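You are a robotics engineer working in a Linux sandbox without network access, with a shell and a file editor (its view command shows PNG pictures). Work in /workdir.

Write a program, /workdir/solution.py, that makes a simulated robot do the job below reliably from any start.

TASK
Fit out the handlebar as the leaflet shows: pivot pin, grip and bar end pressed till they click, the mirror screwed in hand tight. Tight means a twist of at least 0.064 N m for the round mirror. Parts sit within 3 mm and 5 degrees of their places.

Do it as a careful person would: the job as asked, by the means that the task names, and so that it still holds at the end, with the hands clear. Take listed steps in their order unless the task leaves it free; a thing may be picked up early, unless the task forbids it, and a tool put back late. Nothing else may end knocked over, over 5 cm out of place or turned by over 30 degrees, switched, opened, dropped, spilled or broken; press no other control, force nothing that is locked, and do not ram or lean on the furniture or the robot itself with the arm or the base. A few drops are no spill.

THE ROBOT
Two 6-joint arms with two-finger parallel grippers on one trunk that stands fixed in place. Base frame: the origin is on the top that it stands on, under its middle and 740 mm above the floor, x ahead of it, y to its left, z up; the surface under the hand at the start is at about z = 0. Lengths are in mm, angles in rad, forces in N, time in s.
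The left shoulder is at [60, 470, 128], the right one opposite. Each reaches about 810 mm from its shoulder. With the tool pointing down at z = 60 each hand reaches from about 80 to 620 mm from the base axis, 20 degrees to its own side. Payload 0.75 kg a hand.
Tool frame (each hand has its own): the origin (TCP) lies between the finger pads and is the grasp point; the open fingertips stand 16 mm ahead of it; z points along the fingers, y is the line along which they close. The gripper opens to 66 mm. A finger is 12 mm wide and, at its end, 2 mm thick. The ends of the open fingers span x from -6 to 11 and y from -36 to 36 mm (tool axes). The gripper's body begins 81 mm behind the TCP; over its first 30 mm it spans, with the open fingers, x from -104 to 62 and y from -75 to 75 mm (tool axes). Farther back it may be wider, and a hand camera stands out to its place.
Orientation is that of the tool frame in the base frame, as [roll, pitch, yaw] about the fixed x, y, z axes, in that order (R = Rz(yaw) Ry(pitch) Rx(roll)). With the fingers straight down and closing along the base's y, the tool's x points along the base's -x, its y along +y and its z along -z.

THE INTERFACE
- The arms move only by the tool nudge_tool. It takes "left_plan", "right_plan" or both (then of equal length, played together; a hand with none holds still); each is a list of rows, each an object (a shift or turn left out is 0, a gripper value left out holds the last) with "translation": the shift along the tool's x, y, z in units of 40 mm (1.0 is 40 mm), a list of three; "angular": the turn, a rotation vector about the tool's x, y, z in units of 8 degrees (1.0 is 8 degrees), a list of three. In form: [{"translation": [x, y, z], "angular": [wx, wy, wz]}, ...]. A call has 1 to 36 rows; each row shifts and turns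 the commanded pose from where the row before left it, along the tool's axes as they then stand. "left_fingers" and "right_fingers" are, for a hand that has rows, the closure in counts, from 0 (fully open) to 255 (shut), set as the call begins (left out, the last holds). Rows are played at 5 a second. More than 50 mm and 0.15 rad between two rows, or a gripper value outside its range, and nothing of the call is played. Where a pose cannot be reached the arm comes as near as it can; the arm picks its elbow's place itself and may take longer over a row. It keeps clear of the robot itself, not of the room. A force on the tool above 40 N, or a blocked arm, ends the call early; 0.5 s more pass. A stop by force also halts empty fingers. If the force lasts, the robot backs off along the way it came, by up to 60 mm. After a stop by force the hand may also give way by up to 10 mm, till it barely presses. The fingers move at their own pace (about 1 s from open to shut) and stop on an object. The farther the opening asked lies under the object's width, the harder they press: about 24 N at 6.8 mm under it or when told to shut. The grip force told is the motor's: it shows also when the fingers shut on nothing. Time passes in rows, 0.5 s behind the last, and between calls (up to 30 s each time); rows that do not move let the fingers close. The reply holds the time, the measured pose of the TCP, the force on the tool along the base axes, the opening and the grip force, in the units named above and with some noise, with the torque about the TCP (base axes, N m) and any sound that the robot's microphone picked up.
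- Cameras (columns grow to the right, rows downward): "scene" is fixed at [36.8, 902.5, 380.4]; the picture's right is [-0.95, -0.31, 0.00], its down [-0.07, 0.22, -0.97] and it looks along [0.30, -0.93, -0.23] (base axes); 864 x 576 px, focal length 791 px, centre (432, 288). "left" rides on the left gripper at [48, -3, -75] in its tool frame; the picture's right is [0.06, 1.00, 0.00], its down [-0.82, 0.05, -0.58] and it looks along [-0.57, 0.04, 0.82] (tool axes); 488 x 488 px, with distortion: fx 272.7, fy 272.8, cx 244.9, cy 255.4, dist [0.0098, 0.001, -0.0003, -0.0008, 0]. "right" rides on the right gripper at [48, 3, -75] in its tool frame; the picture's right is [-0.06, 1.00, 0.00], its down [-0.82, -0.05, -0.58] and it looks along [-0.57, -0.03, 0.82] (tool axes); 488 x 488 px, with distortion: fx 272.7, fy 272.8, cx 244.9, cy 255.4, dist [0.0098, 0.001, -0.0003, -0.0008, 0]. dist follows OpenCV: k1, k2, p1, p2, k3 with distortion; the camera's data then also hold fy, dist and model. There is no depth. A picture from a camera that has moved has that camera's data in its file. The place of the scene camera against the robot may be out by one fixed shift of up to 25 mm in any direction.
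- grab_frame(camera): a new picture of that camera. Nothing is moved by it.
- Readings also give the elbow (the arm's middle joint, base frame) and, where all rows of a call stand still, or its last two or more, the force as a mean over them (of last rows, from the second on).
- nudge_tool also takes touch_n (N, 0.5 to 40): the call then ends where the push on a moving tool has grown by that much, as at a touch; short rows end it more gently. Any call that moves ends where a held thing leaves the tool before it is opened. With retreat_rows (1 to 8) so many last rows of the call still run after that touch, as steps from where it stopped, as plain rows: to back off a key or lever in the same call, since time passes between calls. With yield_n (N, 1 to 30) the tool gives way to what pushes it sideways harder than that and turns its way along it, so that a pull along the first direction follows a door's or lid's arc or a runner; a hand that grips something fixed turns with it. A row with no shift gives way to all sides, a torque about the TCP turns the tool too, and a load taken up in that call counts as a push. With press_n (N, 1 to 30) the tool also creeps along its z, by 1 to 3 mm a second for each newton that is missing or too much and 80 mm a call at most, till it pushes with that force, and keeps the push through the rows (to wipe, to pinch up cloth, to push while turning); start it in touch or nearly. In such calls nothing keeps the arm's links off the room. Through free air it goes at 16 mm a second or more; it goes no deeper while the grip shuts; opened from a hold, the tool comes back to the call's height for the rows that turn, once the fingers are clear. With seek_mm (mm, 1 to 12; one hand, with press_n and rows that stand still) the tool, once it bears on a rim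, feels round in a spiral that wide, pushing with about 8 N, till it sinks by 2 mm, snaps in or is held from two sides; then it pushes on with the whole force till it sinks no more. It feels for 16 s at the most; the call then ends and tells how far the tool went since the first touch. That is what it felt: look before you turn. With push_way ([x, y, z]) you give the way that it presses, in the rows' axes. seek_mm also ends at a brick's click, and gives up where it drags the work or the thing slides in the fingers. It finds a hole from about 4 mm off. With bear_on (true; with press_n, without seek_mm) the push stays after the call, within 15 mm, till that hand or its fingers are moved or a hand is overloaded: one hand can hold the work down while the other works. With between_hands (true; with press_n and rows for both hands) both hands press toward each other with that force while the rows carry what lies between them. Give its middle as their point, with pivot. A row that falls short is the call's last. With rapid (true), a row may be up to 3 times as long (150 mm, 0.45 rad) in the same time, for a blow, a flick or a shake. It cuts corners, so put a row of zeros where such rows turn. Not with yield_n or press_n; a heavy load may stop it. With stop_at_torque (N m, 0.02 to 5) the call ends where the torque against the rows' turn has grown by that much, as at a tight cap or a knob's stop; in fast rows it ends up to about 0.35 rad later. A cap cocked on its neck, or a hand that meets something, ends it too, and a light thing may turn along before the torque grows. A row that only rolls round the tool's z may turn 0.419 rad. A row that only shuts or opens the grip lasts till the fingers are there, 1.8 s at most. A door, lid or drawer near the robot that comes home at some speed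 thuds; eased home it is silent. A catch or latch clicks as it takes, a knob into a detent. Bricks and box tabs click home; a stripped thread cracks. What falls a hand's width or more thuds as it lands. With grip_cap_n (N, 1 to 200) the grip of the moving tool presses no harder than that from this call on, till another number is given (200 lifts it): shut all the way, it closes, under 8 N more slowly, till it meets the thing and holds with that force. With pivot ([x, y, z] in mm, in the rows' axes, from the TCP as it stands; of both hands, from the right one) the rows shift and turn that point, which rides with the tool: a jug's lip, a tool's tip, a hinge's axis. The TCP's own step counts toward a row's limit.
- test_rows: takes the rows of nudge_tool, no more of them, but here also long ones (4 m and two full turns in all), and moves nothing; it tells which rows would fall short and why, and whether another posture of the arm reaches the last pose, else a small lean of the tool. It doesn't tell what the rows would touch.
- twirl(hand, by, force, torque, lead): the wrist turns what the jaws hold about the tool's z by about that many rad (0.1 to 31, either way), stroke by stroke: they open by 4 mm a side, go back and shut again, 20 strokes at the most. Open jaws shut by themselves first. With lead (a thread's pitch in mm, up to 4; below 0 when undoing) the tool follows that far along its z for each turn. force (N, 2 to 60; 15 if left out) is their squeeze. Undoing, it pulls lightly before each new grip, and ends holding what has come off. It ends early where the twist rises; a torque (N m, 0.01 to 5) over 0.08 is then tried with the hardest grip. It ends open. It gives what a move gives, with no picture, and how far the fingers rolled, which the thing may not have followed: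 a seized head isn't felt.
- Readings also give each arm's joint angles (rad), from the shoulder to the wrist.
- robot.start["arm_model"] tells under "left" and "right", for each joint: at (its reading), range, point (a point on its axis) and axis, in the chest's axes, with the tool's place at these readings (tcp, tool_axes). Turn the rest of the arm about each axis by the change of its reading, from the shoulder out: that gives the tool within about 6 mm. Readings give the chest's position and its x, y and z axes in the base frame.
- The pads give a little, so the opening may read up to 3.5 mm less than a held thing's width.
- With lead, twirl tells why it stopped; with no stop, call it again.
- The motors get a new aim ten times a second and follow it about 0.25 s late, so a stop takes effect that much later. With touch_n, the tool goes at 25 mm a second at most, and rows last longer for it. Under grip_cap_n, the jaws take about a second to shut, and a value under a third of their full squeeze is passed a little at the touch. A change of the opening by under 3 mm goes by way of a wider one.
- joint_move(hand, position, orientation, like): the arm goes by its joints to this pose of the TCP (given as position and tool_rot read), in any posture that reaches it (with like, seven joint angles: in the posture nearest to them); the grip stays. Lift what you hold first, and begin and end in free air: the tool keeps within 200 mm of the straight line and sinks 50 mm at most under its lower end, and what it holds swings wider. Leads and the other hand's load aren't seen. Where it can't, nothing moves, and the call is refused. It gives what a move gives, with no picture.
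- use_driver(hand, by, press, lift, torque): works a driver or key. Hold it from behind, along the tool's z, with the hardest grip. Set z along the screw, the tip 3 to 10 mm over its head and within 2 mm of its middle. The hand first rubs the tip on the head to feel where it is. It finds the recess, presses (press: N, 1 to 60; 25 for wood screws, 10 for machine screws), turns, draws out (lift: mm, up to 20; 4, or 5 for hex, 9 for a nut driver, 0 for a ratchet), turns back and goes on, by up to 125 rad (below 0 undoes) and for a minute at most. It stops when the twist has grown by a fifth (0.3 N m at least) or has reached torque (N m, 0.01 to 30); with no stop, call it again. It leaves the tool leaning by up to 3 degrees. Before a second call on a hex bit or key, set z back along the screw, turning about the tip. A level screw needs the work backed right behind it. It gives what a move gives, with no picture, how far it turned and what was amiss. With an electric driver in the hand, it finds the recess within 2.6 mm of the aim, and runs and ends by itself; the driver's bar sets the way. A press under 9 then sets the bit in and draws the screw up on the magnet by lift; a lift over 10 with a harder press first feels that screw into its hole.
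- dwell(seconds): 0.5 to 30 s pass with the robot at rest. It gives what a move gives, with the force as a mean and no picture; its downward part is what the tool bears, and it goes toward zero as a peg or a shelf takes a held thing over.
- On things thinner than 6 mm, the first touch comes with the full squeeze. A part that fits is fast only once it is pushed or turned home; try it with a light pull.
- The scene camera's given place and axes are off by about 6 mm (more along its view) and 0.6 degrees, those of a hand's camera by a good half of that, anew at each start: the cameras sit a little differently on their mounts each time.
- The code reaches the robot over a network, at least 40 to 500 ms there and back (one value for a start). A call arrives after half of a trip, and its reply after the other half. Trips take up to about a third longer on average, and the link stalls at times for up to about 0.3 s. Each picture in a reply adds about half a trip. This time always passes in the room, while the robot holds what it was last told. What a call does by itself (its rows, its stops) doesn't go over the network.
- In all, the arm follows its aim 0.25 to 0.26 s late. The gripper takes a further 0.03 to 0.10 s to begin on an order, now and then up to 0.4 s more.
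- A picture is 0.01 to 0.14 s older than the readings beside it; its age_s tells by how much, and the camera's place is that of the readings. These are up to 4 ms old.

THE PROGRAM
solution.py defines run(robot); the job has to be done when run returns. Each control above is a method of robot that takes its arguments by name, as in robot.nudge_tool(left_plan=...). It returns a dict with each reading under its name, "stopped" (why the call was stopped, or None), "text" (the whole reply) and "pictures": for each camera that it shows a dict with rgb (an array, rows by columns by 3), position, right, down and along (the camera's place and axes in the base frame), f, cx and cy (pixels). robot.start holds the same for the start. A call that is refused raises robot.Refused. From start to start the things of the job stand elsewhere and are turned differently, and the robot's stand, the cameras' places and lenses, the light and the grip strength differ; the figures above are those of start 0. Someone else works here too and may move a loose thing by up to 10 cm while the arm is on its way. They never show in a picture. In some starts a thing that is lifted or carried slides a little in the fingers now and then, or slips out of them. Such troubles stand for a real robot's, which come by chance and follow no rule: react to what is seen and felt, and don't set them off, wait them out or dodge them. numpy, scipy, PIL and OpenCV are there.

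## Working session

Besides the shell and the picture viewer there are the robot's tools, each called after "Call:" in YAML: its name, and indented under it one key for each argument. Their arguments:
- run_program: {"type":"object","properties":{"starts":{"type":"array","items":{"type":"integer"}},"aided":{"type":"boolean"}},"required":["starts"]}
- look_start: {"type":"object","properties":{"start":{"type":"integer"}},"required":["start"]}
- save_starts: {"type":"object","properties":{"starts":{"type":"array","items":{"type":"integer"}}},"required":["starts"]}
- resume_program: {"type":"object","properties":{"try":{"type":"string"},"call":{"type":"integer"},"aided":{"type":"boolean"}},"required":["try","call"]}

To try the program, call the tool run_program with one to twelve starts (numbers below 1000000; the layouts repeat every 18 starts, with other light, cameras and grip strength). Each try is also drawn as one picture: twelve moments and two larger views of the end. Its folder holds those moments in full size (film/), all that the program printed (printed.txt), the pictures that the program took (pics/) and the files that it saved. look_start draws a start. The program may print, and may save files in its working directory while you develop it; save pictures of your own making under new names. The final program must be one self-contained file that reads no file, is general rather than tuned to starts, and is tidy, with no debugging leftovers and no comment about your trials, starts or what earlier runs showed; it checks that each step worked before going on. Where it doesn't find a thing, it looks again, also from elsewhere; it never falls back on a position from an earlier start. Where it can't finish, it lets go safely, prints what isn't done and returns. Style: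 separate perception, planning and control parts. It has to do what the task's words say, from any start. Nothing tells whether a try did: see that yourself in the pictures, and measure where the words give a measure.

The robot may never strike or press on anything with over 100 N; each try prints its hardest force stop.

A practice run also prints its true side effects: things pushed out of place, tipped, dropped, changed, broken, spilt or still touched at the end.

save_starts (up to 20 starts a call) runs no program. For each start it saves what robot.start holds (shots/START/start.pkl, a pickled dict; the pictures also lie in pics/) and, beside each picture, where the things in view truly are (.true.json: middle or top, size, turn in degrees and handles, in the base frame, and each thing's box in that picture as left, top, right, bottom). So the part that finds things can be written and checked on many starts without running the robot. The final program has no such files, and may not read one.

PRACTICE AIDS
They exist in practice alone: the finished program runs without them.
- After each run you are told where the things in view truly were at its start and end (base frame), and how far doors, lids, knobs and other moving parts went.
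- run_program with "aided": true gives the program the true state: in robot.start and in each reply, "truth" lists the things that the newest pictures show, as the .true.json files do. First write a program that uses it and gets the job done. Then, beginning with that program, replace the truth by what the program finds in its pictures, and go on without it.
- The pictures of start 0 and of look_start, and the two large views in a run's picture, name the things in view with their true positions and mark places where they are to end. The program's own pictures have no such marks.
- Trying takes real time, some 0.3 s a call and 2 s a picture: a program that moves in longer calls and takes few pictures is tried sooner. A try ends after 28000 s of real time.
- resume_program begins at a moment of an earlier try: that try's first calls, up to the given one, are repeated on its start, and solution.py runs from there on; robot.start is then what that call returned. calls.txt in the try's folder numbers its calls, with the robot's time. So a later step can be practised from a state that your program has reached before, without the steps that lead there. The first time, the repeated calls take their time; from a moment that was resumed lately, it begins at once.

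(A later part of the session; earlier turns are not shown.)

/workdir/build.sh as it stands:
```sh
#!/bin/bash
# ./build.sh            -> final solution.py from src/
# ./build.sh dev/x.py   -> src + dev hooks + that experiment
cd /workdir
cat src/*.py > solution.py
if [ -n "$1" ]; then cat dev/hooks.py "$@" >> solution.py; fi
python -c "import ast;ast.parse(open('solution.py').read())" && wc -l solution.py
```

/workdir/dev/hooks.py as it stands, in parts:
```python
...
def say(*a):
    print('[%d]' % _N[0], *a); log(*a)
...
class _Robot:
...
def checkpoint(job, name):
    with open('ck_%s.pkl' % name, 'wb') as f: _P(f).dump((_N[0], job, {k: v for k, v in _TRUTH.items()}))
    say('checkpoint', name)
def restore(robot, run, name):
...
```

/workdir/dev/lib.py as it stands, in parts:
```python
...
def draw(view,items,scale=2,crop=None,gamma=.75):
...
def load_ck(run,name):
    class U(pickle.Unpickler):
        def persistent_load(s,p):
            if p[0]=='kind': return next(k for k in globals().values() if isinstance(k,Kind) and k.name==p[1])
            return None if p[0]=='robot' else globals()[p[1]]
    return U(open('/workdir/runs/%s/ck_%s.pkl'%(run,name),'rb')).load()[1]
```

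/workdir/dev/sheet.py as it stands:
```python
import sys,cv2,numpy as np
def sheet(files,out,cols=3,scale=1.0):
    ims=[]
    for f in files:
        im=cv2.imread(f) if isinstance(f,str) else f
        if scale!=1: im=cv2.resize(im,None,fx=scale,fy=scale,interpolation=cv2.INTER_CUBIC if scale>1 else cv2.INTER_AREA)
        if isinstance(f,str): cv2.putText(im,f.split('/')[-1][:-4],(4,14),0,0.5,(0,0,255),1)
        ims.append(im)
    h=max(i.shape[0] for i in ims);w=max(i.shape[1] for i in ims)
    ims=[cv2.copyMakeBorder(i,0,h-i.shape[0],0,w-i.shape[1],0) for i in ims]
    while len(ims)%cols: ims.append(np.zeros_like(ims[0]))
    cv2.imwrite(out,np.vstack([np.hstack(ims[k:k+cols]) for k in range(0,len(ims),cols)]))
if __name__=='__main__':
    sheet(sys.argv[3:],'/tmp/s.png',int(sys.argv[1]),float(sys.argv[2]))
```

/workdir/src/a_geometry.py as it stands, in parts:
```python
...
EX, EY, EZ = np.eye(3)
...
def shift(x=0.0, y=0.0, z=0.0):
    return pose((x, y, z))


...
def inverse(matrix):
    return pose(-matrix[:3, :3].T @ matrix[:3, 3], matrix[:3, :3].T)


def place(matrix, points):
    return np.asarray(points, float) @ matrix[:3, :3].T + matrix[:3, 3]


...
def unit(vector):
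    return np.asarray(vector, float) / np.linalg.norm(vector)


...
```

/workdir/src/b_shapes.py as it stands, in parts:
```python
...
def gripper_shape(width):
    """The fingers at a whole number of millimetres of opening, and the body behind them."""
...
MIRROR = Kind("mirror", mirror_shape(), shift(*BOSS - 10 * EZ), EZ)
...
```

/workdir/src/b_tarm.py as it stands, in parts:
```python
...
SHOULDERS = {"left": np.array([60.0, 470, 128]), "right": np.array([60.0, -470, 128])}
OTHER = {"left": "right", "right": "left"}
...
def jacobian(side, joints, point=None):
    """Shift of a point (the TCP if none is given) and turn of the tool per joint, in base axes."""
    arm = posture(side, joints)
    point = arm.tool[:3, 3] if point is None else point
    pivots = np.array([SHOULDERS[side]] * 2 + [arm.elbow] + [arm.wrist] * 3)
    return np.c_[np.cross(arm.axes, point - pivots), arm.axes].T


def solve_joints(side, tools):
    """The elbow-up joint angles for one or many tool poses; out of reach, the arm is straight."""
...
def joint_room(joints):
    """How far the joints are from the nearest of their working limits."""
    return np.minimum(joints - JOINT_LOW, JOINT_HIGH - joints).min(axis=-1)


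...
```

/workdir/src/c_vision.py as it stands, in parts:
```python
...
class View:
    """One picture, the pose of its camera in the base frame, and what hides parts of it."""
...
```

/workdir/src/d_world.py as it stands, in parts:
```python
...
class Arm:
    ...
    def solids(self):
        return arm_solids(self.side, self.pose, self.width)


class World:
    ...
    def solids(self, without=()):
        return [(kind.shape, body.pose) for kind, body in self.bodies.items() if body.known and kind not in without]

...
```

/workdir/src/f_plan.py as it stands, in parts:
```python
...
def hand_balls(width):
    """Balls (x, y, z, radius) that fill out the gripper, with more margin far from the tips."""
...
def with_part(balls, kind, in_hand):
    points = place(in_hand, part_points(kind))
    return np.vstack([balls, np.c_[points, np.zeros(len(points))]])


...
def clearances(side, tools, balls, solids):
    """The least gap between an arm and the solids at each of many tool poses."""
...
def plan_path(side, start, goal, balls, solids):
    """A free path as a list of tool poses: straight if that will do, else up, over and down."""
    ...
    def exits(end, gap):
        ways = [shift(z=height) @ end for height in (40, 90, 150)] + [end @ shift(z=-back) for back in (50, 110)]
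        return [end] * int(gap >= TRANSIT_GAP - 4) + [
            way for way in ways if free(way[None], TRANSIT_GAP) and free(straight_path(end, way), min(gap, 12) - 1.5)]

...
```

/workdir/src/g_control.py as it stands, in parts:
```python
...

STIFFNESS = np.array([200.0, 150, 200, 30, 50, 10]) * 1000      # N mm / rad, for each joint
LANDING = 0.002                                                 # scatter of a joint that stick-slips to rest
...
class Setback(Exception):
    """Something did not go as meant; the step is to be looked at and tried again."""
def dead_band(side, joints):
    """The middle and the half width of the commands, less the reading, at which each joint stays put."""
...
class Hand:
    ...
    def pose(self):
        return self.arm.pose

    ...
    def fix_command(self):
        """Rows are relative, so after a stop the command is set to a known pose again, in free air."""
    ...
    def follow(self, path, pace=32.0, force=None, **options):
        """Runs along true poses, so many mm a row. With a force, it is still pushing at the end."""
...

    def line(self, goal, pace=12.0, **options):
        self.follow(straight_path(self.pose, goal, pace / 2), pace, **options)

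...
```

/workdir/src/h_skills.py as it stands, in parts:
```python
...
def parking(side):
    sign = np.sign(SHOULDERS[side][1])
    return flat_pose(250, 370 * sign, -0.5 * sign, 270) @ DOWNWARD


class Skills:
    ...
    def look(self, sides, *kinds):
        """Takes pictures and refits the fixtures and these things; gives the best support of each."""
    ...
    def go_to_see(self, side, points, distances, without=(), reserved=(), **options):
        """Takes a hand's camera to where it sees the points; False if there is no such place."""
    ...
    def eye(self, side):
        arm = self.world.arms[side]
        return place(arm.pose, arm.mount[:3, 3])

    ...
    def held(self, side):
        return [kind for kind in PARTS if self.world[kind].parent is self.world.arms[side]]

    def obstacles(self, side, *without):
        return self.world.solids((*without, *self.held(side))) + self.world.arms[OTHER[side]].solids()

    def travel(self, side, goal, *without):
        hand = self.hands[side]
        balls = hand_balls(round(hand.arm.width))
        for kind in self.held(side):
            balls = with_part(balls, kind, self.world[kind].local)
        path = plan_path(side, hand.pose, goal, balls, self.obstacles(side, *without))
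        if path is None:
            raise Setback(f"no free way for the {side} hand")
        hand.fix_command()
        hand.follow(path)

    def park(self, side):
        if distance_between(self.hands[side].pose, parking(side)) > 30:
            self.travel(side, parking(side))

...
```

```bash
cd /workdir && grep -v "  see \|settle" runs/016_start10/log.txt | cut -c1-150 | head -42; grep "  see " runs/016_start10/log.txt | grep -v stub | awk '{print $4,$5,$6,$8,$10}' | tr '\n' ';' | cut -c1-3000
```

```text
[183 45s] restore diff [-0.21  0.23  0.11  0.    0.    0.  ]
[183 45s] restore diff [0.05 0.1  0.09 0.   0.   0.  ]
[195 83s] width 34.3 [ 3.55  0.   12.46] [ 0.81  0.   -0.59]
[215 153s]  thrust ring d 129.2 aside [ 0.  -0.1  0.6] ang [ 0.   0.1 -0.2] F [ 0.  1. -0.] w 34.3
[215 153s] checkpoint lined_ring
[216 157s] to 122 thrust ring d 121.3 aside [0.  0.7 0. ] ang [0. 0. 0.] F [ 4. -6.  0.] w 34.3
[217 161s] to 110 thrust ring d 110.4 aside [ 0.   0.  -0.4] ang [0.  0.1 0.1] F [ 5. -5.  1.] w 34.3
[218 167s] to 60 thrust ring d 60.0 aside [ 0.  -0.2 -0.5] ang [0.  0.2 0.1] F [ 4. -5.  1.] w 33.9
[219 172s] to 10 thrust ring d 10.1 aside [ 0.  -0.  -0.6] ang [0.  0.2 0.1] F [ 6. -4.  1.] w 33.9
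[220 175s] to 0 thrust ring d 4.8 aside [ 0.  -0.1 -0.5] ang [ 0.  -0.7 -0.1] F [ 19. -12.   5.] w 33.9
[221 178s] push 4 thrust ring d 4.6 aside [ 0.   0.  -0.5] ang [ 0.  -0.6 -0.4] F [ 28. -15.   7.] w 33.9
[224 184s] seen thrust ring d 5.8 aside [ 0.  -0.1 -0.2] ang [ 0.  -0.5 -0.4] F [ 30. -15.   8.] w 33.9
[224 184s]   TRUE blue thrust ring [-18.2   0.2  85. ] yaw 89.0 tilt 90 stub [259.0, -17.0, 57.0] -80.0
[231 197s] released thrust ring d 6.2 aside [ 0.  -0.4  0.4] ang [ 0.   1.8 -0.1] F [ 0. -0.  0.] w 65.9
[231 197s]   TRUE blue thrust ring [-18.2   0.2  85. ] yaw 90.0 tilt 90 stub [259.0, -17.0, 57.0] -80.0
[231 197s] checkpoint ring
[242 225s] width 25.0 [-2.07  0.    9.32] [ 1.  0. -0.]
[259 272s]  throttle tube d 123.5 aside [ 0.   0.2 -0. ] ang [ 0.   0.2 -0.1] F [-2.  2.  0.] w 25.0
[259 272s] checkpoint lined_tube
[260 275s] to 117 throttle tube d 117.8 aside [ 0.  -0.2 -0.6] ang [ 0.   0.1 -0.1] F [ 5. -4. -0.] w 25.0
[261 277s] to 112 throttle tube d 113.1 aside [ 0.  -0.2 -0.6] ang [ 0.   0.  -0.1] F [ 4. -5. -2.] w 25.0
[262 280s] to 100 throttle tube d 100.6 aside [ 0.  -0.4 -0.1] ang [ 0.  -0.  -0.1] F [ 5. -4. -2.] w 25.0
[263 284s] to 60 throttle tube d 60.7 aside [ 0.  -0.4 -0.4] ang [ 0.  -0.1 -0.1] F [ 5. -6. -2.] w 25.0
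[264 289s] to 10 throttle tube d 11.2 aside [ 0.  -0.1 -0.6] ang [ 0.  -0.2 -0. ] F [ 8. -6. -3.] w 25.0
[265 292s] to 0 throttle tube d 0.9 aside [ 0.  -0.3 -0.8] ang [ 0.  -0.1 -0.2] F [ 7. -5. -2.] w 25.0
[266 295s] push 4 throttle tube d 0.9 aside [ 0.  -0.2 -1.1] ang [ 0.  -0.3  0. ] F [10. -3.  2.] w 25.0
[269 303s] seen throttle tube d 0.1 aside [ 0.   0.2 -1.2] ang [ 0.  -0.3  0.1] F [11. -4.  2.] w 25.0
[269 303s]   TRUE throttle tube [38.6  0.3 85. ] yaw 89.0 tilt 90 stub [259.0, -17.0, 57.0] -80.0
[276 320s] released throttle tube d 0.6 aside [ 0.  -0.1 -0.9] ang [ 0.  0. -0.] F [ 1.  0. -1.] w 65.9
[276 320s]   TRUE throttle tube [38.6  0.3 85. ] yaw 90.0 tilt 90 stub [259.0, -17.0, 57.0] -80.0
[276 320s] checkpoint tube
[287 348s] width 33.5 [-1.18  0.    8.46] [ 1.  0. -0.]
[311 407s]  hand grip d 115.6 aside [ 0.  -0.2 -0.2] ang [ 0.  -0.7  0.1] F [ 1.  0. -1.] w 33.5
[311 407s] checkpoint lined_grip
[312 410s] to 110 hand grip d 109.8 aside [ 0.  -0.7 -1.4] ang [ 0.  -0.2  0.1] F [ 5. -5. -1.] w 33.5
[313 414s] to 104 hand grip d 104.4 aside [ 0.  -0.6 -0.5] ang [ 0. -0.  0.] F [ 4. -4. -2.] w 33.5
[314 417s] to 90 hand grip d 89.8 aside [ 0.  -0.3 -0.8] ang [ 0.  -0.1 -0. ] F [ 5. -5. -1.] w 33.5
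[315 421s] to 60 hand grip d 60.5 aside [ 0.  -1.1 -0.7] ang [ 0.  -0.1 -0. ] F [ 5. -5. -0.] w 33.5
[316 426s] to 10 hand grip d 10.7 aside [ 0.   0.3 -1. ] ang [ 0.  -0.1 -0.1] F [ 7. -5. -2.] w 33.5
[317 428s] to 3 hand grip d 3.2 aside [ 0.  -0.2 -1.2] ang [ 0. -0.  0.] F [ 7. -5. -2.] w 33.5
[318 431s] to 0 hand grip d 2.2 aside [ 0.  -0.  -1.2] ang [ 0.  -0.2 -0.2] F [10. -5. -1.] w 33.5
[319 434s] REPLY nudge_tool ['heard: snap']
186_r thrust ring 0.74 53;189_r thrust ring 0.57 86;201_r thrust ring 0.57 146;201_l thrust ring 0.81 40;208_r thrust ring 0.56 144;208_l thrust ring 0.89 27;211_r thrust ring 0.49 144;211_l thrust ring 0.87 27;215_r thrust ring 0.50 144;215_l thrust ring 0.84 25;224_r thrust ring 0.38 94;231_r thrust ring 0.54 85;234_r throttle tube 0.77 183;237_r throttle tube 0.77 191;247_r throttle tube 0.80 207;247_l throttle tube 0.79 88;251_r throttle tube 0.77 209;251_l throttle tube 0.73 79;254_r throttle tube 0.81 211;254_l throttle tube 0.70 82;259_r throttle tube 0.83 213;259_l throttle tube 0.68 79;269_l throttle tube 0.70 39;269_r throttle tube 0.90 128;276_l throttle tube 0.72 53;276_r throttle tube 0.95 123;279_r hand grip 0.83 194;282_r hand grip 0.82 275;292_r hand grip 0.78 336;292_l hand grip 0.82 118;297_r hand grip 0.76 335;297_l hand grip 0.82 101;300_r hand grip 0.76 336;300_l hand grip 0.82 102;305_r hand grip 0.77 336;305_l hand grip 0.82 106;311_r hand grip 0.76 334;311_l hand grip 0.79 96;322_l hand grip 0.83 77;322_r hand grip 0.78 336;329_l hand grip 0.87 89;329_r hand grip 0.81 277;332_r bar end 0.79 77;335_r bar end 0.77 93;348_r bar end 0.76 103;348_l bar end 0.81 74;355_r bar end 0.75 104;355_l bar end 0.78 68;358_r bar end 0.76 103;358_l bar end 0.80 68;367_r bar end 0.73 103;367_l bar end 0.80 64;372_r bar end 0.73 102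;372_l bar end 0.82 62;382_r bar end 0.70 55;389_l bar end 0.73 24;389_r bar end 0.91 54;
```

```bash
cd /workdir && ls runs/016_start10/ov/*.jpg | xargs -n1 basename | tr '\n' ' '
```

```text
186_r.jpg 189_r.jpg 201_l.jpg 201_r.jpg 208_l.jpg 208_r.jpg 211_l.jpg 211_r.jpg 215_l.jpg 215_r.jpg 224_l.jpg 224_r.jpg 231_l.jpg 231_r.jpg 234_r.jpg 237_r.jpg 247_l.jpg 247_r.jpg 251_l.jpg 251_r.jpg 254_l.jpg 254_r.jpg 259_l.jpg 259_r.jpg 269_l.jpg 269_r.jpg 276_l.jpg 276_r.jpg 279_r.jpg 282_r.jpg 292_l.jpg 292_r.jpg 297_l.jpg 297_r.jpg 300_l.jpg 300_r.jpg 305_l.jpg 305_r.jpg 311_l.jpg 311_r.jpg 322_l.jpg 322_r.jpg 329_l.jpg 329_r.jpg 332_r.jpg 335_r.jpg 348_l.jpg 348_r.jpg 355_l.jpg 355_r.jpg 358_l.jpg 358_r.jpg 367_l.jpg 367_r.jpg 372_l.jpg 372_r.jpg 382_l.jpg 382_r.jpg 389_l.jpg 389_r.jpg 
```

```bash
cd /workdir && python dev/sheet.py 4 0.46 runs/016_start10/ov/{189_r,215_r,215_l,224_r,231_r,231_l,389_l,389_r}.jpg
```

```text
(no output)
```

View /tmp/s.png

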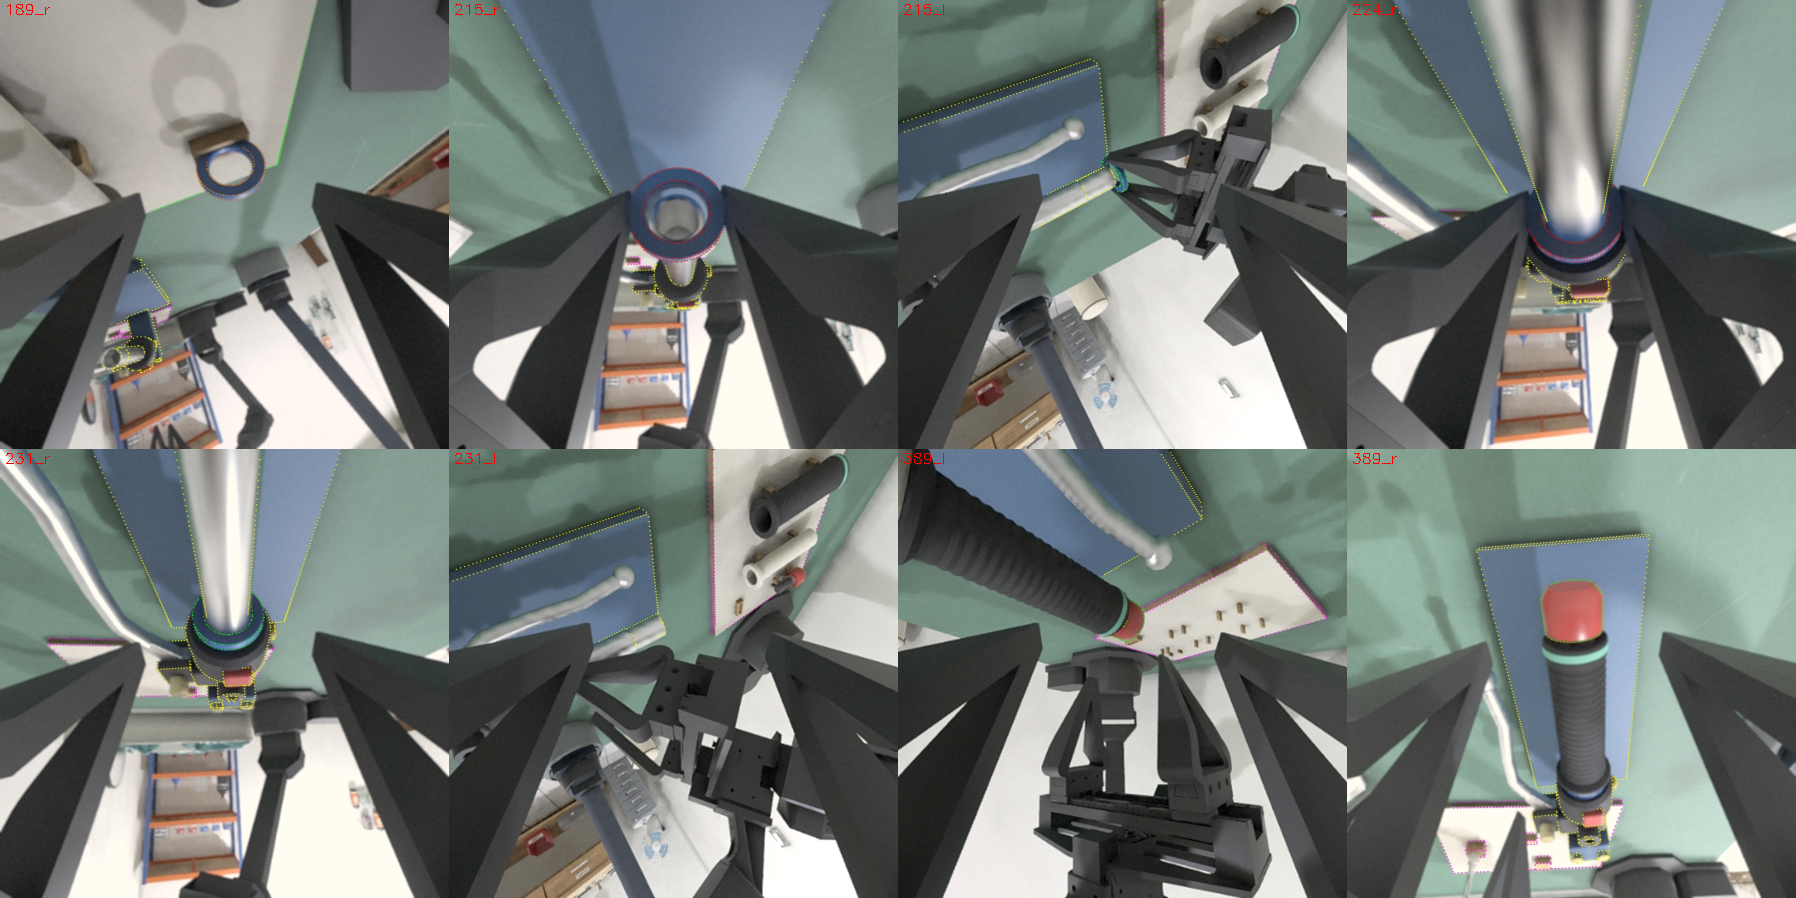

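```bash
cd /workdir
cat > /tmp/t2.py <<'EOF'
exec(open('/workdir/dev/lib.py').read())
D=[]
for f in glob.glob('/workdir/runs/01[2-6]*/joints.pkl'): D+=pickle.load(open(f,'rb'))
E=[];T=[];G=[]
for side,c,r,F,M in D:
    q=solve_joints(side,r); e=solve_joints(side,c)-q
    E.append(e-dead_band(side,q)[0]); T.append(jacobian(side,q).T@np.r_[F,M*1000]); G.append(dead_band(side,q)[1])
E=np.array(E)*1e3;T=np.array(T)/1e3;G=np.array(G)*1e3
import PIL.Image
im=np.full((400,1800,3),255,'uint8')
for j in range(6):
    A=np.c_[E[:,j],np.ones(len(E))]; k=np.linalg.lstsq(A,-T[:,j],rcond=None)[0]
    print(j,'K',k[0]*1000,'off',k[1],'res',np.std(A@k+T[:,j]),'range',E[:,j].min(),E[:,j].max(),G[:,j].mean(), T[:,j].min(),T[:,j].max())
    for e,t,d in zip(E[:,j],T[:,j],D): cv2.circle(im,(int(300*j+150+140*e/abs(E[:,j]).max()),int(200+190*t/abs(T[:,j]).max())),2,(255,0,0) if d[0]=='left' else (0,0,255),-1)
    cv2.line(im,(300*j+150,0),(300*j+150,400),(0,0,0)); cv2.line(im,(0,200),(1800,200),(0,0,0))
cv2.imwrite('/tmp/s.png',im)
EOF
python /tmp/t2.py
```

```text
0 K 114.66883052267596 off -0.030961171290633895 res 0.4004031559716729 range -15.52784026734555 18.369622954838903 2.600000000000001 -3.870790000000001 2.6251500000000005
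1 K 76.36390763349421 off -0.14759451461626338 res 1.342561682727923 range -40.99265490256156 36.25836843297044 20.607515875076942 -8.643397905379755 3.5071659200150322
2 K 181.10503711608933 off -0.37056802487719004 res 1.544129336836412 range -17.71061938367254 23.875051514452274 6.35 -7.691196192686881 6.968025630130412
3 K 48.48598345153439 off 0.03460734821750222 res 0.18548528396000022 range -24.71609830554289 30.39221311007171 1.8999999999999997 -2.3114985502728764 1.3209518974451158
4 K 97.08354599070724 off 0.03439276277120741 res 1.004232478464332 range -33.05352105133234 9.107599442118161 3.3999999999999986 -2.9165290870331066 5.144291773734831
5 K 6.090824162616617 off 0.004724585481222396 res 0.044718271537835884 range -17.240728146279352 14.434582006377989 1.8500000000000003 -0.23513498828353602 0.3110638426314436
```

View /tmp/s.png

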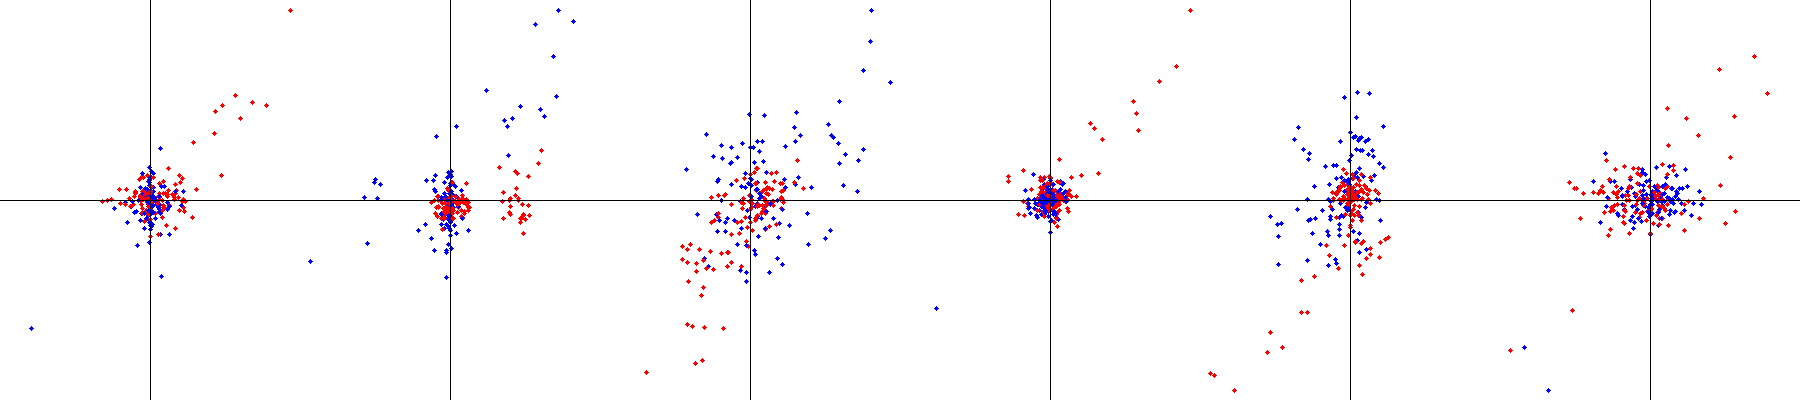

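```bash
cd /workdir && sed -i 's/STIFFNESS = np.array(\[200.0, 150, 200, 30, 50, 10\])/STIFFNESS = np.array([190.0, 300, 320, 70, 170, 16])/' src/g_control.py && cat > dev/x5.py <<'EOF'
def run(robot):
    robot = _Robot(robot); job = restore(robot, '016_start10', 'end'); w = job.world
    job.park('right'); job.park('left')
    m = w[MIRROR].pose; eyes = []
    for z, h, ds in ((110, 15, (170, 200)), (110, 15, (170, 200)), (110, 75, (170,)), (25, 25, (110, 140)), (25, 25, (110, 140))):
        pts = place(m, [(0, 0, z), (0, 0, z + 10)])
        if z == 25 and len(eyes) == 3: eyes = []
        job.go_to_see('left', pts, ds, [MIRROR], height=h, unlike=eyes); eyes.append(job.eye('left'))
        job.look(['left']); say(place(inverse(m), job.eye('left')))
    job.park('left'); checkpoint(job, 'mirror')
EOF
./build.sh dev/x5.py
```

```text
1698 solution.py
```

Call:
resume_program:
  try: "016_start10"
  call: 389
  aided: true

```text
start 10: the program crashed; ended at 667 s after 0 calls; force stops 0; side effects: none; picture: runs/017_start10/film.png
truly, at the start (base frame, mm): handlebar stub middle [328.0, -48.0, 57.0], turned -90.0 degrees; brake lever middle [141.0, 172.0, 6.0], turned -70.0 degrees; blue thrust ring middle [181.0, -341.0, 30.0], turned -35.0 degrees; throttle tube middle [271.0, -372.0, 31.0], turned -53.0 degrees; pivot pin middle [453.0, 64.0, 17.0], turned 176.0 degrees; hand grip middle [351.0, -343.0, 35.0], turned 118.0 degrees; red bar end middle [215.0, -437.0, 29.0], turned 110.0 degrees; round mirror middle [387.0, 296.0, 95.0], turned -89.0 degrees; lever board middle [301.0, 294.0, 17.0], turned -89.0 degrees; grip board middle [290.0, -365.0, 12.0], turned -70.0 degrees; teal t-shirt middle [213.0, 732.0, 40.0], its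 own corners (two of the hem, then the upper outer ends) [[278.0, 752.0, 6.0], [266.0, 762.0, 6.0], [298.0, 727.0, 5.0], [249.0, 847.0, 44.0]], the middle of its top edge [165.0, 764.0, 80.0], 12% lying open; washing basket middle [343.0, 734.0, 43.0], turned -90.0 degrees; teal t-shirt middle [465.0, 742.0, 38.0], its own corners (two of the hem, then the upper outer ends) [[337.0, 791.0, 6.0], [407.0, 634.0, 6.0], [484.0, 661.0, 18.0], [428.0, 795.0, 5.0]], the middle of its top edge [508.0, 660.0, 8.0], 13% lying open
truly, at the end (base frame, mm): handlebar stub middle [259.0, -17.0, 57.0], turned -80.0 degrees; brake lever middle [305.0, -11.0, 82.0], turned -84.0 degrees; blue thrust ring middle [255.0, 6.0, 85.0], turned 10.0 degrees; throttle tube middle [266.0, -55.0, 85.0], turned -170.0 degrees; pivot pin middle [282.0, 60.0, 93.0], turned 93.0 degrees; hand grip middle [267.0, -60.0, 85.0], turned -171.0 degrees; red bar end middle [277.0, -116.0, 85.0], turned 23.0 degrees; round mirror middle [387.0, 296.0, 95.0], turned -89.0 degrees; handlebar leaflet middle [601.0, -67.0, 133.0], turned -91.0 degrees; grip board middle [290.0, -365.0, 12.0], turned -70.0 degrees; lever board middle [301.0, 294.0, 17.0], turned -89.0 degrees
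Traceback (most recent call last):
  File "solution.py", line 1691, in run
    job.park('right'); job.park('left')
    ~~~~~~~~^^^^^^^^^
  File "solution.py", line 1469, in park
    self.travel(side, parking(side))
    ~~~~~~~~~~~^^^^^^^^^^^^^^^^^^^^^
  File "solution.py", line 1463, in travel
    raise Setback(f"no free way for the {side} hand")
<run_path>.Setback: no free way for the right hand
```

```bash
cd /workdir && cat > /tmp/t1.py <<'EOF'
exec(open('/workdir/dev/lib.py').read())
job=load_ck('016_start10','end'); w=job.world
for side in ('right','left'):
    h=job.hands[side]; print(side,h.pose[:3,3],h.pose[:3,2],h.arm.joints)
    for nm,so in (('things',w.solids()),('arm',w.arms[OTHER[side]].solids())):
        print(nm,clearances(side,np.array([h.pose,parking(side)]+[shift(z=z)@h.pose for z in (40,90,150)]+[h.pose@shift(z=-z) for z in (50,110)]),hand_balls(66),so))
    print(joint_room(solve_joints(side,np.array([shift(z=z)@h.pose for z in (40,90,150)]))))
    t=time.time(); p=plan_path(side,h.pose,parking(side),hand_balls(66),job.obstacles(side)); print(p and len(p),time.time()-t)
EOF
python /tmp/t1.py
```

```text
right [ 282.29 -125.73  141.28] [-0.07 -0.02 -1.  ] [ 0.96  0.24  1.56  0.06  1.42 -0.8 ]
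things [33.95 40.   40.   40.   40.   40.   40.  ]
arm [ 5.19 40.   -7.18 20.61 40.   -6.48 27.48]
[0.55 0.39 0.17]
None 0.11027836799621582
left [334.47 -42.37 154.51] [-0.35 -0.6  -0.72] [-0.87  0.64  1.06 -0.72  1.26  1.51]
things [40. 40. 40. 40. 40. 40. 40.]
arm [ 1.63 40.   -1.13 -3.38 -7.12 24.88 40.  ]
[ 0.47  0.26 -0.27]
68 0.16169404983520508
```

```bash
cd /workdir && python - <<'EOF'
p='/workdir/src/f_plan.py'; s=open(p).read()
s=s.replace('''        ways = [shift(z=height) @ end for height in (40, 90, 150)] + [end @ shift(z=-back) for back in (50, 110)]
''','''        home = unit((SHOULDERS[side] - end[:3, 3]) * (1, 1, 0))
        ways = [shift(z=height) @ end for height in (40, 90, 150)] + [end @ shift(z=-back) for back in (50, 110)]
        ways += [shift(*home * 70 + EZ * height) @ end for height in (15, 70)]
''')
open(p,'w').write(s)
p='/workdir/src/h_skills.py'; s=open(p).read()
old=s[s.index("    def travel(self"):s.index("    def park(self")]
new='''    def way_to(self, side, goal, *without):
        hand = self.hands[side]
        balls = hand_balls(round(hand.arm.width))
        for kind in self.held(side):
            balls = with_part(balls, kind, self.world[kind].local)
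        return plan_path(side, hand.pose, goal, balls, self.obstacles(side, *without))

    def travel(self, side, goal, *without):
        """Moves a hand through free air; the other hand makes way if it has to."""
        path = self.way_to(side, goal, *without)
        aside = None if path else self.way_to(OTHER[side], parking(OTHER[side]))
        if aside:
            self.hands[OTHER[side]].travel(aside)
            path = self.way_to(side, goal, *without)
        if not path:
            raise Setback(f"no free way for the {side} hand")
        self.hands[side].travel(path)

'''
s=s.replace(old,new)
open(p,'w').write(s)
p='/workdir/src/g_control.py'; s=open(p).read()
s=s.replace('''    def line(self, goal''','''    def travel(self, path):
        self.fix_command()
        self.follow(path)

    def line(self, goal''')
open(p,'w').write(s)
EOF
./build.sh dev/x5.py
```

```text
1711 solution.py
```

Call:
resume_program:
  try: "016_start10"
  call: 389
  aided: true

```text
start 10: the program ran to its end; ended at 721 s after 18 calls; force stops 0; side effects: none; picture: runs/018_start10/film.png
truly, at the start (base frame, mm): handlebar stub middle [328.0, -48.0, 57.0], turned -90.0 degrees; brake lever middle [141.0, 172.0, 6.0], turned -70.0 degrees; blue thrust ring middle [181.0, -341.0, 30.0], turned -35.0 degrees; throttle tube middle [271.0, -372.0, 31.0], turned -53.0 degrees; pivot pin middle [453.0, 64.0, 17.0], turned 176.0 degrees; hand grip middle [351.0, -343.0, 35.0], turned 118.0 degrees; red bar end middle [215.0, -437.0, 29.0], turned 110.0 degrees; round mirror middle [387.0, 296.0, 95.0], turned -89.0 degrees; lever board middle [301.0, 294.0, 17.0], turned -89.0 degrees; grip board middle [290.0, -365.0, 12.0], turned -70.0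 degrees; teal t-shirt middle [213.0, 732.0, 40.0], its own corners (two of the hem, then the upper outer ends) [[278.0, 752.0, 6.0], [266.0, 762.0, 6.0], [298.0, 727.0, 5.0], [249.0, 847.0, 44.0]], the middle of its top edge [165.0, 764.0, 80.0], 12% lying open; washing basket middle [343.0, 734.0, 43.0], turned -90.0 degrees; teal t-shirt middle [465.0, 742.0, 38.0], its own corners (two of the hem, then the upper outer ends) [[337.0, 791.0, 6.0], [407.0, 634.0, 6.0], [484.0, 661.0, 18.0], [428.0, 795.0, 5.0]], the middle of its top edge [508.0, 660.0, 8.0], 13% lying open
truly, at the end (base frame, mm): handlebar stub middle [259.0, -17.0, 57.0], turned -80.0 degrees; brake lever middle [305.0, -11.0, 82.0], turned -84.0 degrees; throttle tube middle [266.0, -55.0, 85.0], turned -170.0 degrees; pivot pin middle [282.0, 60.0, 93.0], turned 93.0 degrees; hand grip middle [267.0, -60.0, 85.0], turned -171.0 degrees; red bar end middle [277.0, -116.0, 85.0], turned 23.0 degrees; round mirror middle [387.0, 296.0, 95.0], turned -89.0 degrees; grip board middle [290.0, -365.0, 12.0], turned -70.0 degrees; lever board middle [301.0, 294.0, 17.0], turned -89.0 degrees; teal t-shirt middle [213.0, 732.0, 40.0], its own corners (two of the hem, then the upper outer ends) [[278.0, 752.0, 6.0], [266.0, 762.0, 6.0], [298.0, 727.0, 5.0], [249.0, 847.0, 44.0]], the middle of its top edge [165.0, 764.0, 80.0], 12% lying open
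[394] [ -54.27 -142.49  194.61]
[397] [130.24 -79.12 192.93]
[400] [ 17.32  45.7  280.94]
[403] [110.7   18.35 115.27]
[406] [  -1.17 -111.86  116.59]
[407] checkpoint mirror
```

```bash
cd /workdir && cat >> dev/lib.py <<'EOF'
KINDS={k.name:k for k in list(globals().values()) if isinstance(k,Kind)}
def load_view(run,tag,start_n=0):
    """a logged view (ov/TAG.pkl) with its picture from pics/"""
    d=pickle.load(open(f'/workdir/runs/{run}/ov/{tag}.pkl','rb')); pic=dict(d['picture'])
    import PIL.Image
    f=d.get('file')
    if f is None:
        c=[g for g in sorted(glob.glob(f'/workdir/runs/{run}/pics/*_{d["side"]}.json')) if np.allclose(json.load(open(g))['position'],pic['position'],atol=.06)]
        f=c[0][:-5]+'.png'
    pic['rgb']=np.array(PIL.Image.open(f).convert('RGB'))
    a=d['arms'][d['side']]; v=View(pic,a[0]@d['mount'],balance=d['balance'])
    v.covers=[(gripper_shape(round(a[1])),a[0])]; v.bodies=d['bodies']; v.arms=d['arms']; v.side=d['side']
    return v
EOF
cat > /tmp/t1.py <<'EOF'
exec(open('/workdir/dev/lib.py').read())
ims=[]
for t in ('394_l','397_l','400_l','403_l','406_l'):
    v=load_view('018_start10',t); m=v.bodies['mirror']
    if t<'402': ims.append(draw(v,[(MIRROR.shape,m)],3,(200,place(m,(0,0,100)))))
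    else: ims.append(draw(v,[(MIRROR.shape,m)],6,(100,place(m,(0,0,20)))))
v=load_view('018_start10','394_l');ims.append(draw(v,[],4,None)[:600,:600]*0)
cv2.imwrite('/tmp/s.png',np.vstack([np.hstack(ims[:3]),np.hstack(ims[3:])]))
EOF
python /tmp/t1.py
```

```text
(no output)
```

View /tmp/s.png

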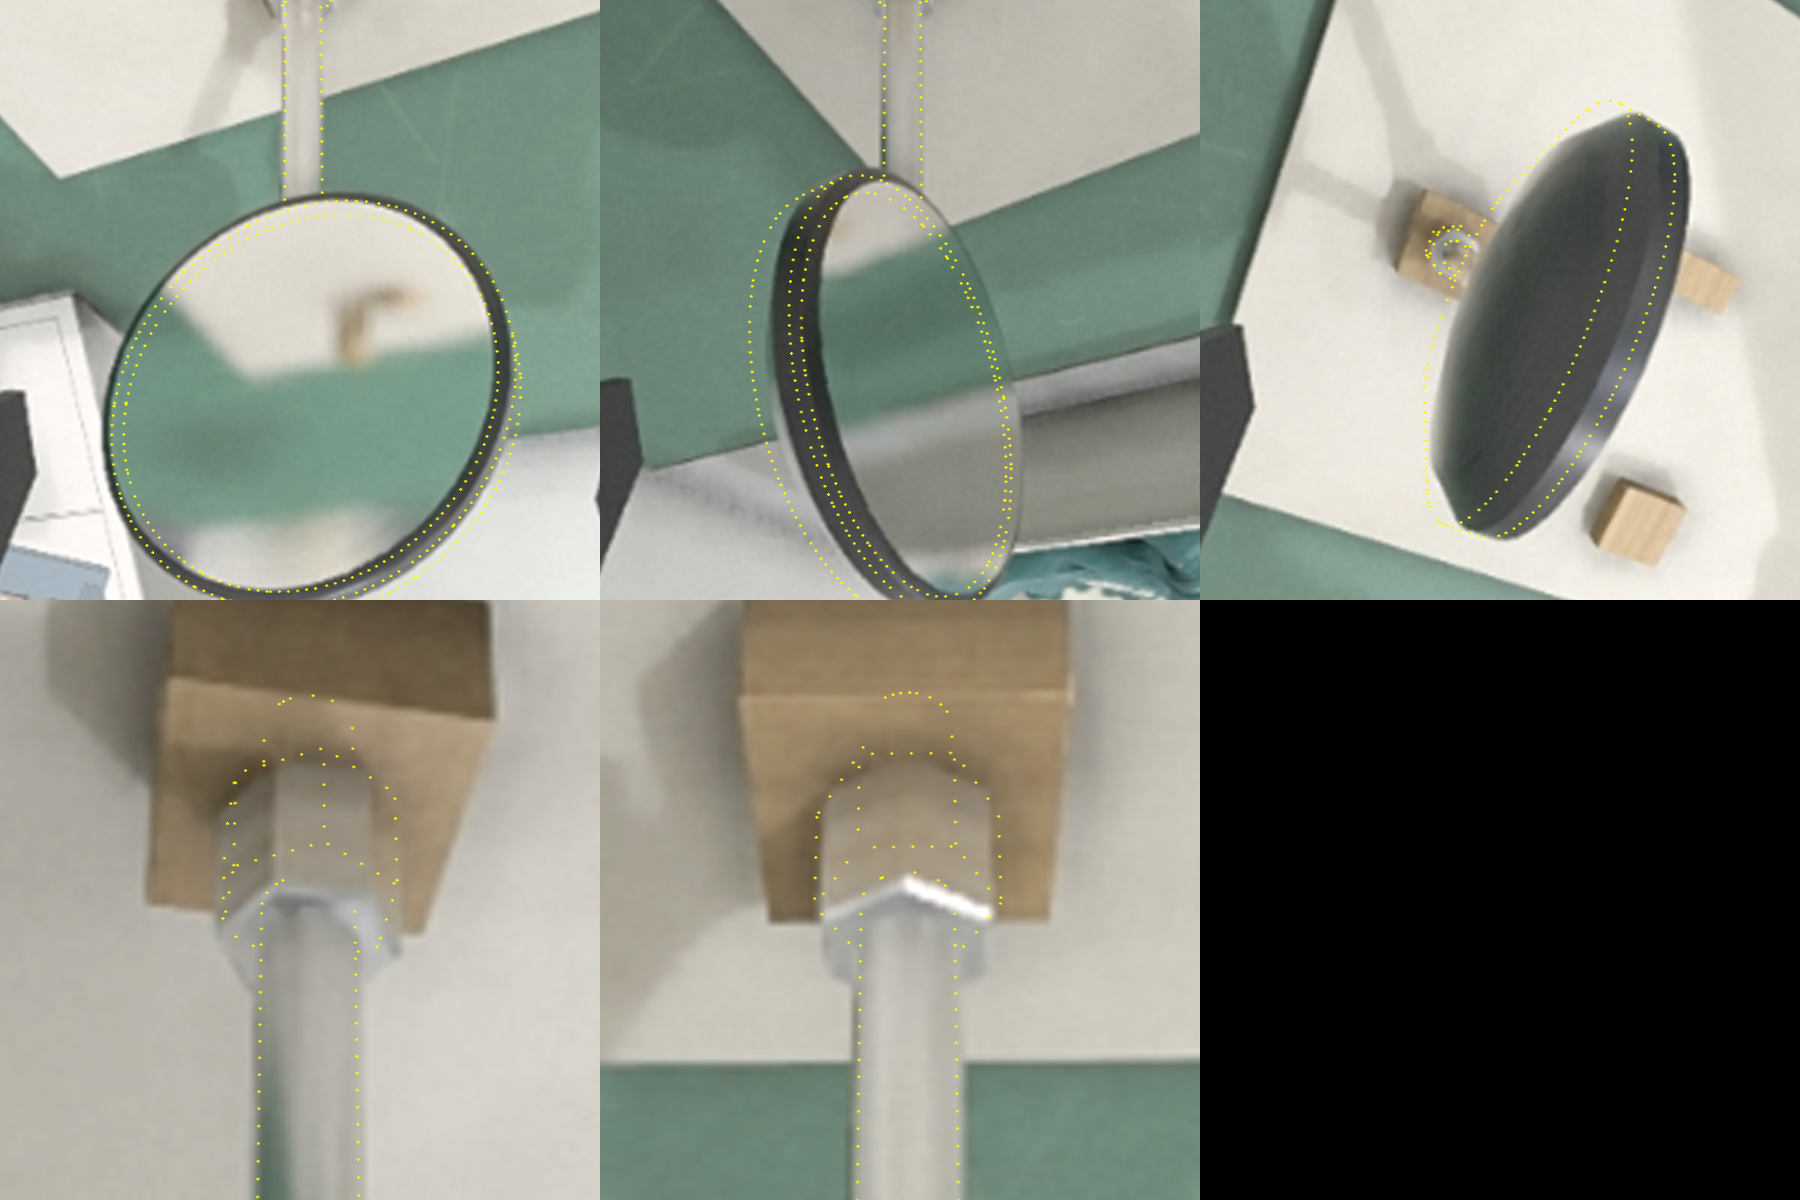

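```bash
cd /workdir && sed -n '/^def calibrate/,/^S4\|^S6/p' dev/calib.py | head -50; sed -n 1,20p dev/cal_parts.py
```

```text
def calibrate(build,P,free,views,poses,cov,rounds=((5,2),(4,1.5),(3,1.0),(3,.8),(3,.7),(3,.7)),sig=3.0,local=None,group=None,guess=None):
    P=dict(P);P0=dict(P);g=list(guess or poses);poses=list(poses);prior=np.linalg.inv(cov);n=len(free)
    for reach,width in rounds:
        cache={}
        H=np.eye(n)/sig**2; b=np.array([P0[k]-P[k] for k in free])/sig**2; blocks={}; res=[]
        for i,v in enumerate(views):
            key=local[i] if local else None
            if key not in cache:
                a_=(key,) if local else (); cache[key]=(build(P,*a_),[build({**P,k:P[k]+0.01},*a_) for k in free])
            shape,alt=cache[key]
            m=match_edges(shape,v,poses[i],reach)
            if m is None: continue
            e,J,off,st=m; t,bel=soft_match(off,st,np.zeros(len(e)),width); w=bel*e.trust/(width+.3)**2
            D=np.zeros((len(e),n))
            for k in range(n):
                for pi in np.unique(e.piece):
                    d=(alt[k][pi].points-shape[pi].points)/.01
                    if not d.any(): continue
                    s=e.piece==pi; a=e.source[s]
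                    D[s,k]=np.sum((d[a[:,0].astype(int)]*(1-a[:,2:])+d[a[:,1].astype(int)]*a[:,2:])*J[s,:3],1)
            k=group[i] if group else i
            if k not in blocks: blocks[k]=[prior.copy(),np.zeros((6,n)),prior@step_between(poses[i],g[i]),[]]
            bl=blocks[k]; bl[0]+=(J.T*w)@J; bl[1]+=(J.T*w)@D; bl[2]+=(J.T*w)@t; bl[3].append(i)
            H+=(D.T*w)@D; b+=(D.T*w)@t; res.append((np.average(bel,weights=e.trust)/.8,np.sqrt(np.average(t**2,weights=w))))
        for A,B,c,_ in blocks.values(): H-=B.T@np.linalg.solve(A,B); b-=B.T@np.linalg.solve(A,c)
        d=np.linalg.solve(H,b) if n else np.zeros(0)
        for k,x in zip(free,d): P[k]+=x
        for A,B,c,idx in blocks.values():
            new=poses[idx[0]]@step_pose(np.linalg.solve(A,c-B@d))
            for i in idx: poses[i]=new
    sd=np.sqrt(np.diag(np.linalg.inv(H)))
    print(' '.join('%s=%.2f(%.2f)'%(k,P[k],s) for k,s in zip(free,sd))); res=np.array(res); print('support',res[:,0],'rms',res[:,1].mean())
    return P,poses
S6=pickle.load(open('/workdir/runs/006_start0/log.pkl','rb'))
exec(open('/workdir/dev/calib.py').read())
T={t['name']:t for t in json.load(open('shots/0/pics/000_scene.true.json'))['things']}
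fr=lambda n:flat_pose(*T[n]['centre'][:2],T[n]['yaw']*DEG)
V=[mkview(0,h,r,p) for t,h,r,p,_ in S6]
GB,LB=fr('grip board'),fr('lever board')
def ring(P): p=NS(P); return [rod(0,-p.t,p.t,18,'ringblue')]+[hole(0,s*p.t,s,p.ri) for s in(-1,1)]
def tube(P): p=NS(P); return [rod(0,-59.5,p.f,p.rf,'cream'),rod(0,p.f,59.5,p.r,'cream'),hole(0,-59.5,-1,p.ri),hole(0,59.5,1,p.ri2)]
def grip(P): p=NS(P); return [rod(0,-59,p.f,p.rf,'black'),rod(0,p.f,p.b0,p.r,'black'),rod(0,p.b0,p.b1,p.rb,'mint'),rod(0,p.b1,59,p.re,'black'),hole(0,-59,-1,p.ri),hole(0,59,1,p.ri)]
def barend(P): p=NS(P); return [lathe(0,[(-28,p.r0),(p.x0,p.r1),(p.x1,p.r1)],'black'),rod(0,p.x1,p.x2,p.r2,'steel'),lathe(0,[(p.x2,p.r3),(p.x3,p.r4),(p.x4,p.r4),(28,p.r5)],'red')]
def pin(P): p=NS(P); return [rod(2,-16.5,p.z,p.r,'brass'),lathe(2,[(p.z,p.rh),(15.8,p.rh),(16.5,p.rh-.7)],'brass')]
def lever(P):
    p=NS(P); path=[(p.x0,p.y0),(p.x1,p.y1),(p.x2,p.y2),(p.x3,p.y3),(p.x4,p.y4)]
    return [box((p.hx0,p.hx1),(-p.hy,p.hy),(-p.t,p.t),'steel'),*[hole(2,s*p.t,s,p.hr) for s in(-1,1)],
      prism([(p.hx1,p.na),(p.nx1,p.ny1),(p.nx2,p.ny2),(p.hx1,p.nb)],(-p.nt,p.nt),'steel'),
      *bent_rod(path,[p.w0,p.w1,p.w2,p.w3,p.w4],[p.h0,p.h1,p.h2,p.h3,p.h4],'steel'),ball((p.bx,p.by,0),p.br,'steel')]
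def mirror(P):
    p=NS(P); a=np.arange(40)*np.pi/20
    oval=lambda y,k:np.c_[(42-k)*np.cos(a),y+0*a,p.zc+(p.b-k)*np.sin(a)]
    return [Piece(np.vstack([oval(p.y0,0),oval(p.y1,0),oval(p.y2,p.k)]),'black'),Piece(np.vstack([oval(p.y0-.02,p.g),[[0,p.y0-.06,p.zc]]]),None),
      rod(2,p.n1,p.zc-p.b,p.sr,'steel',trust=.5),lathe(2,[(p.n0,p.nr),(p.n1,p.nr)],'steel',sides=6,trust=.5)]
```

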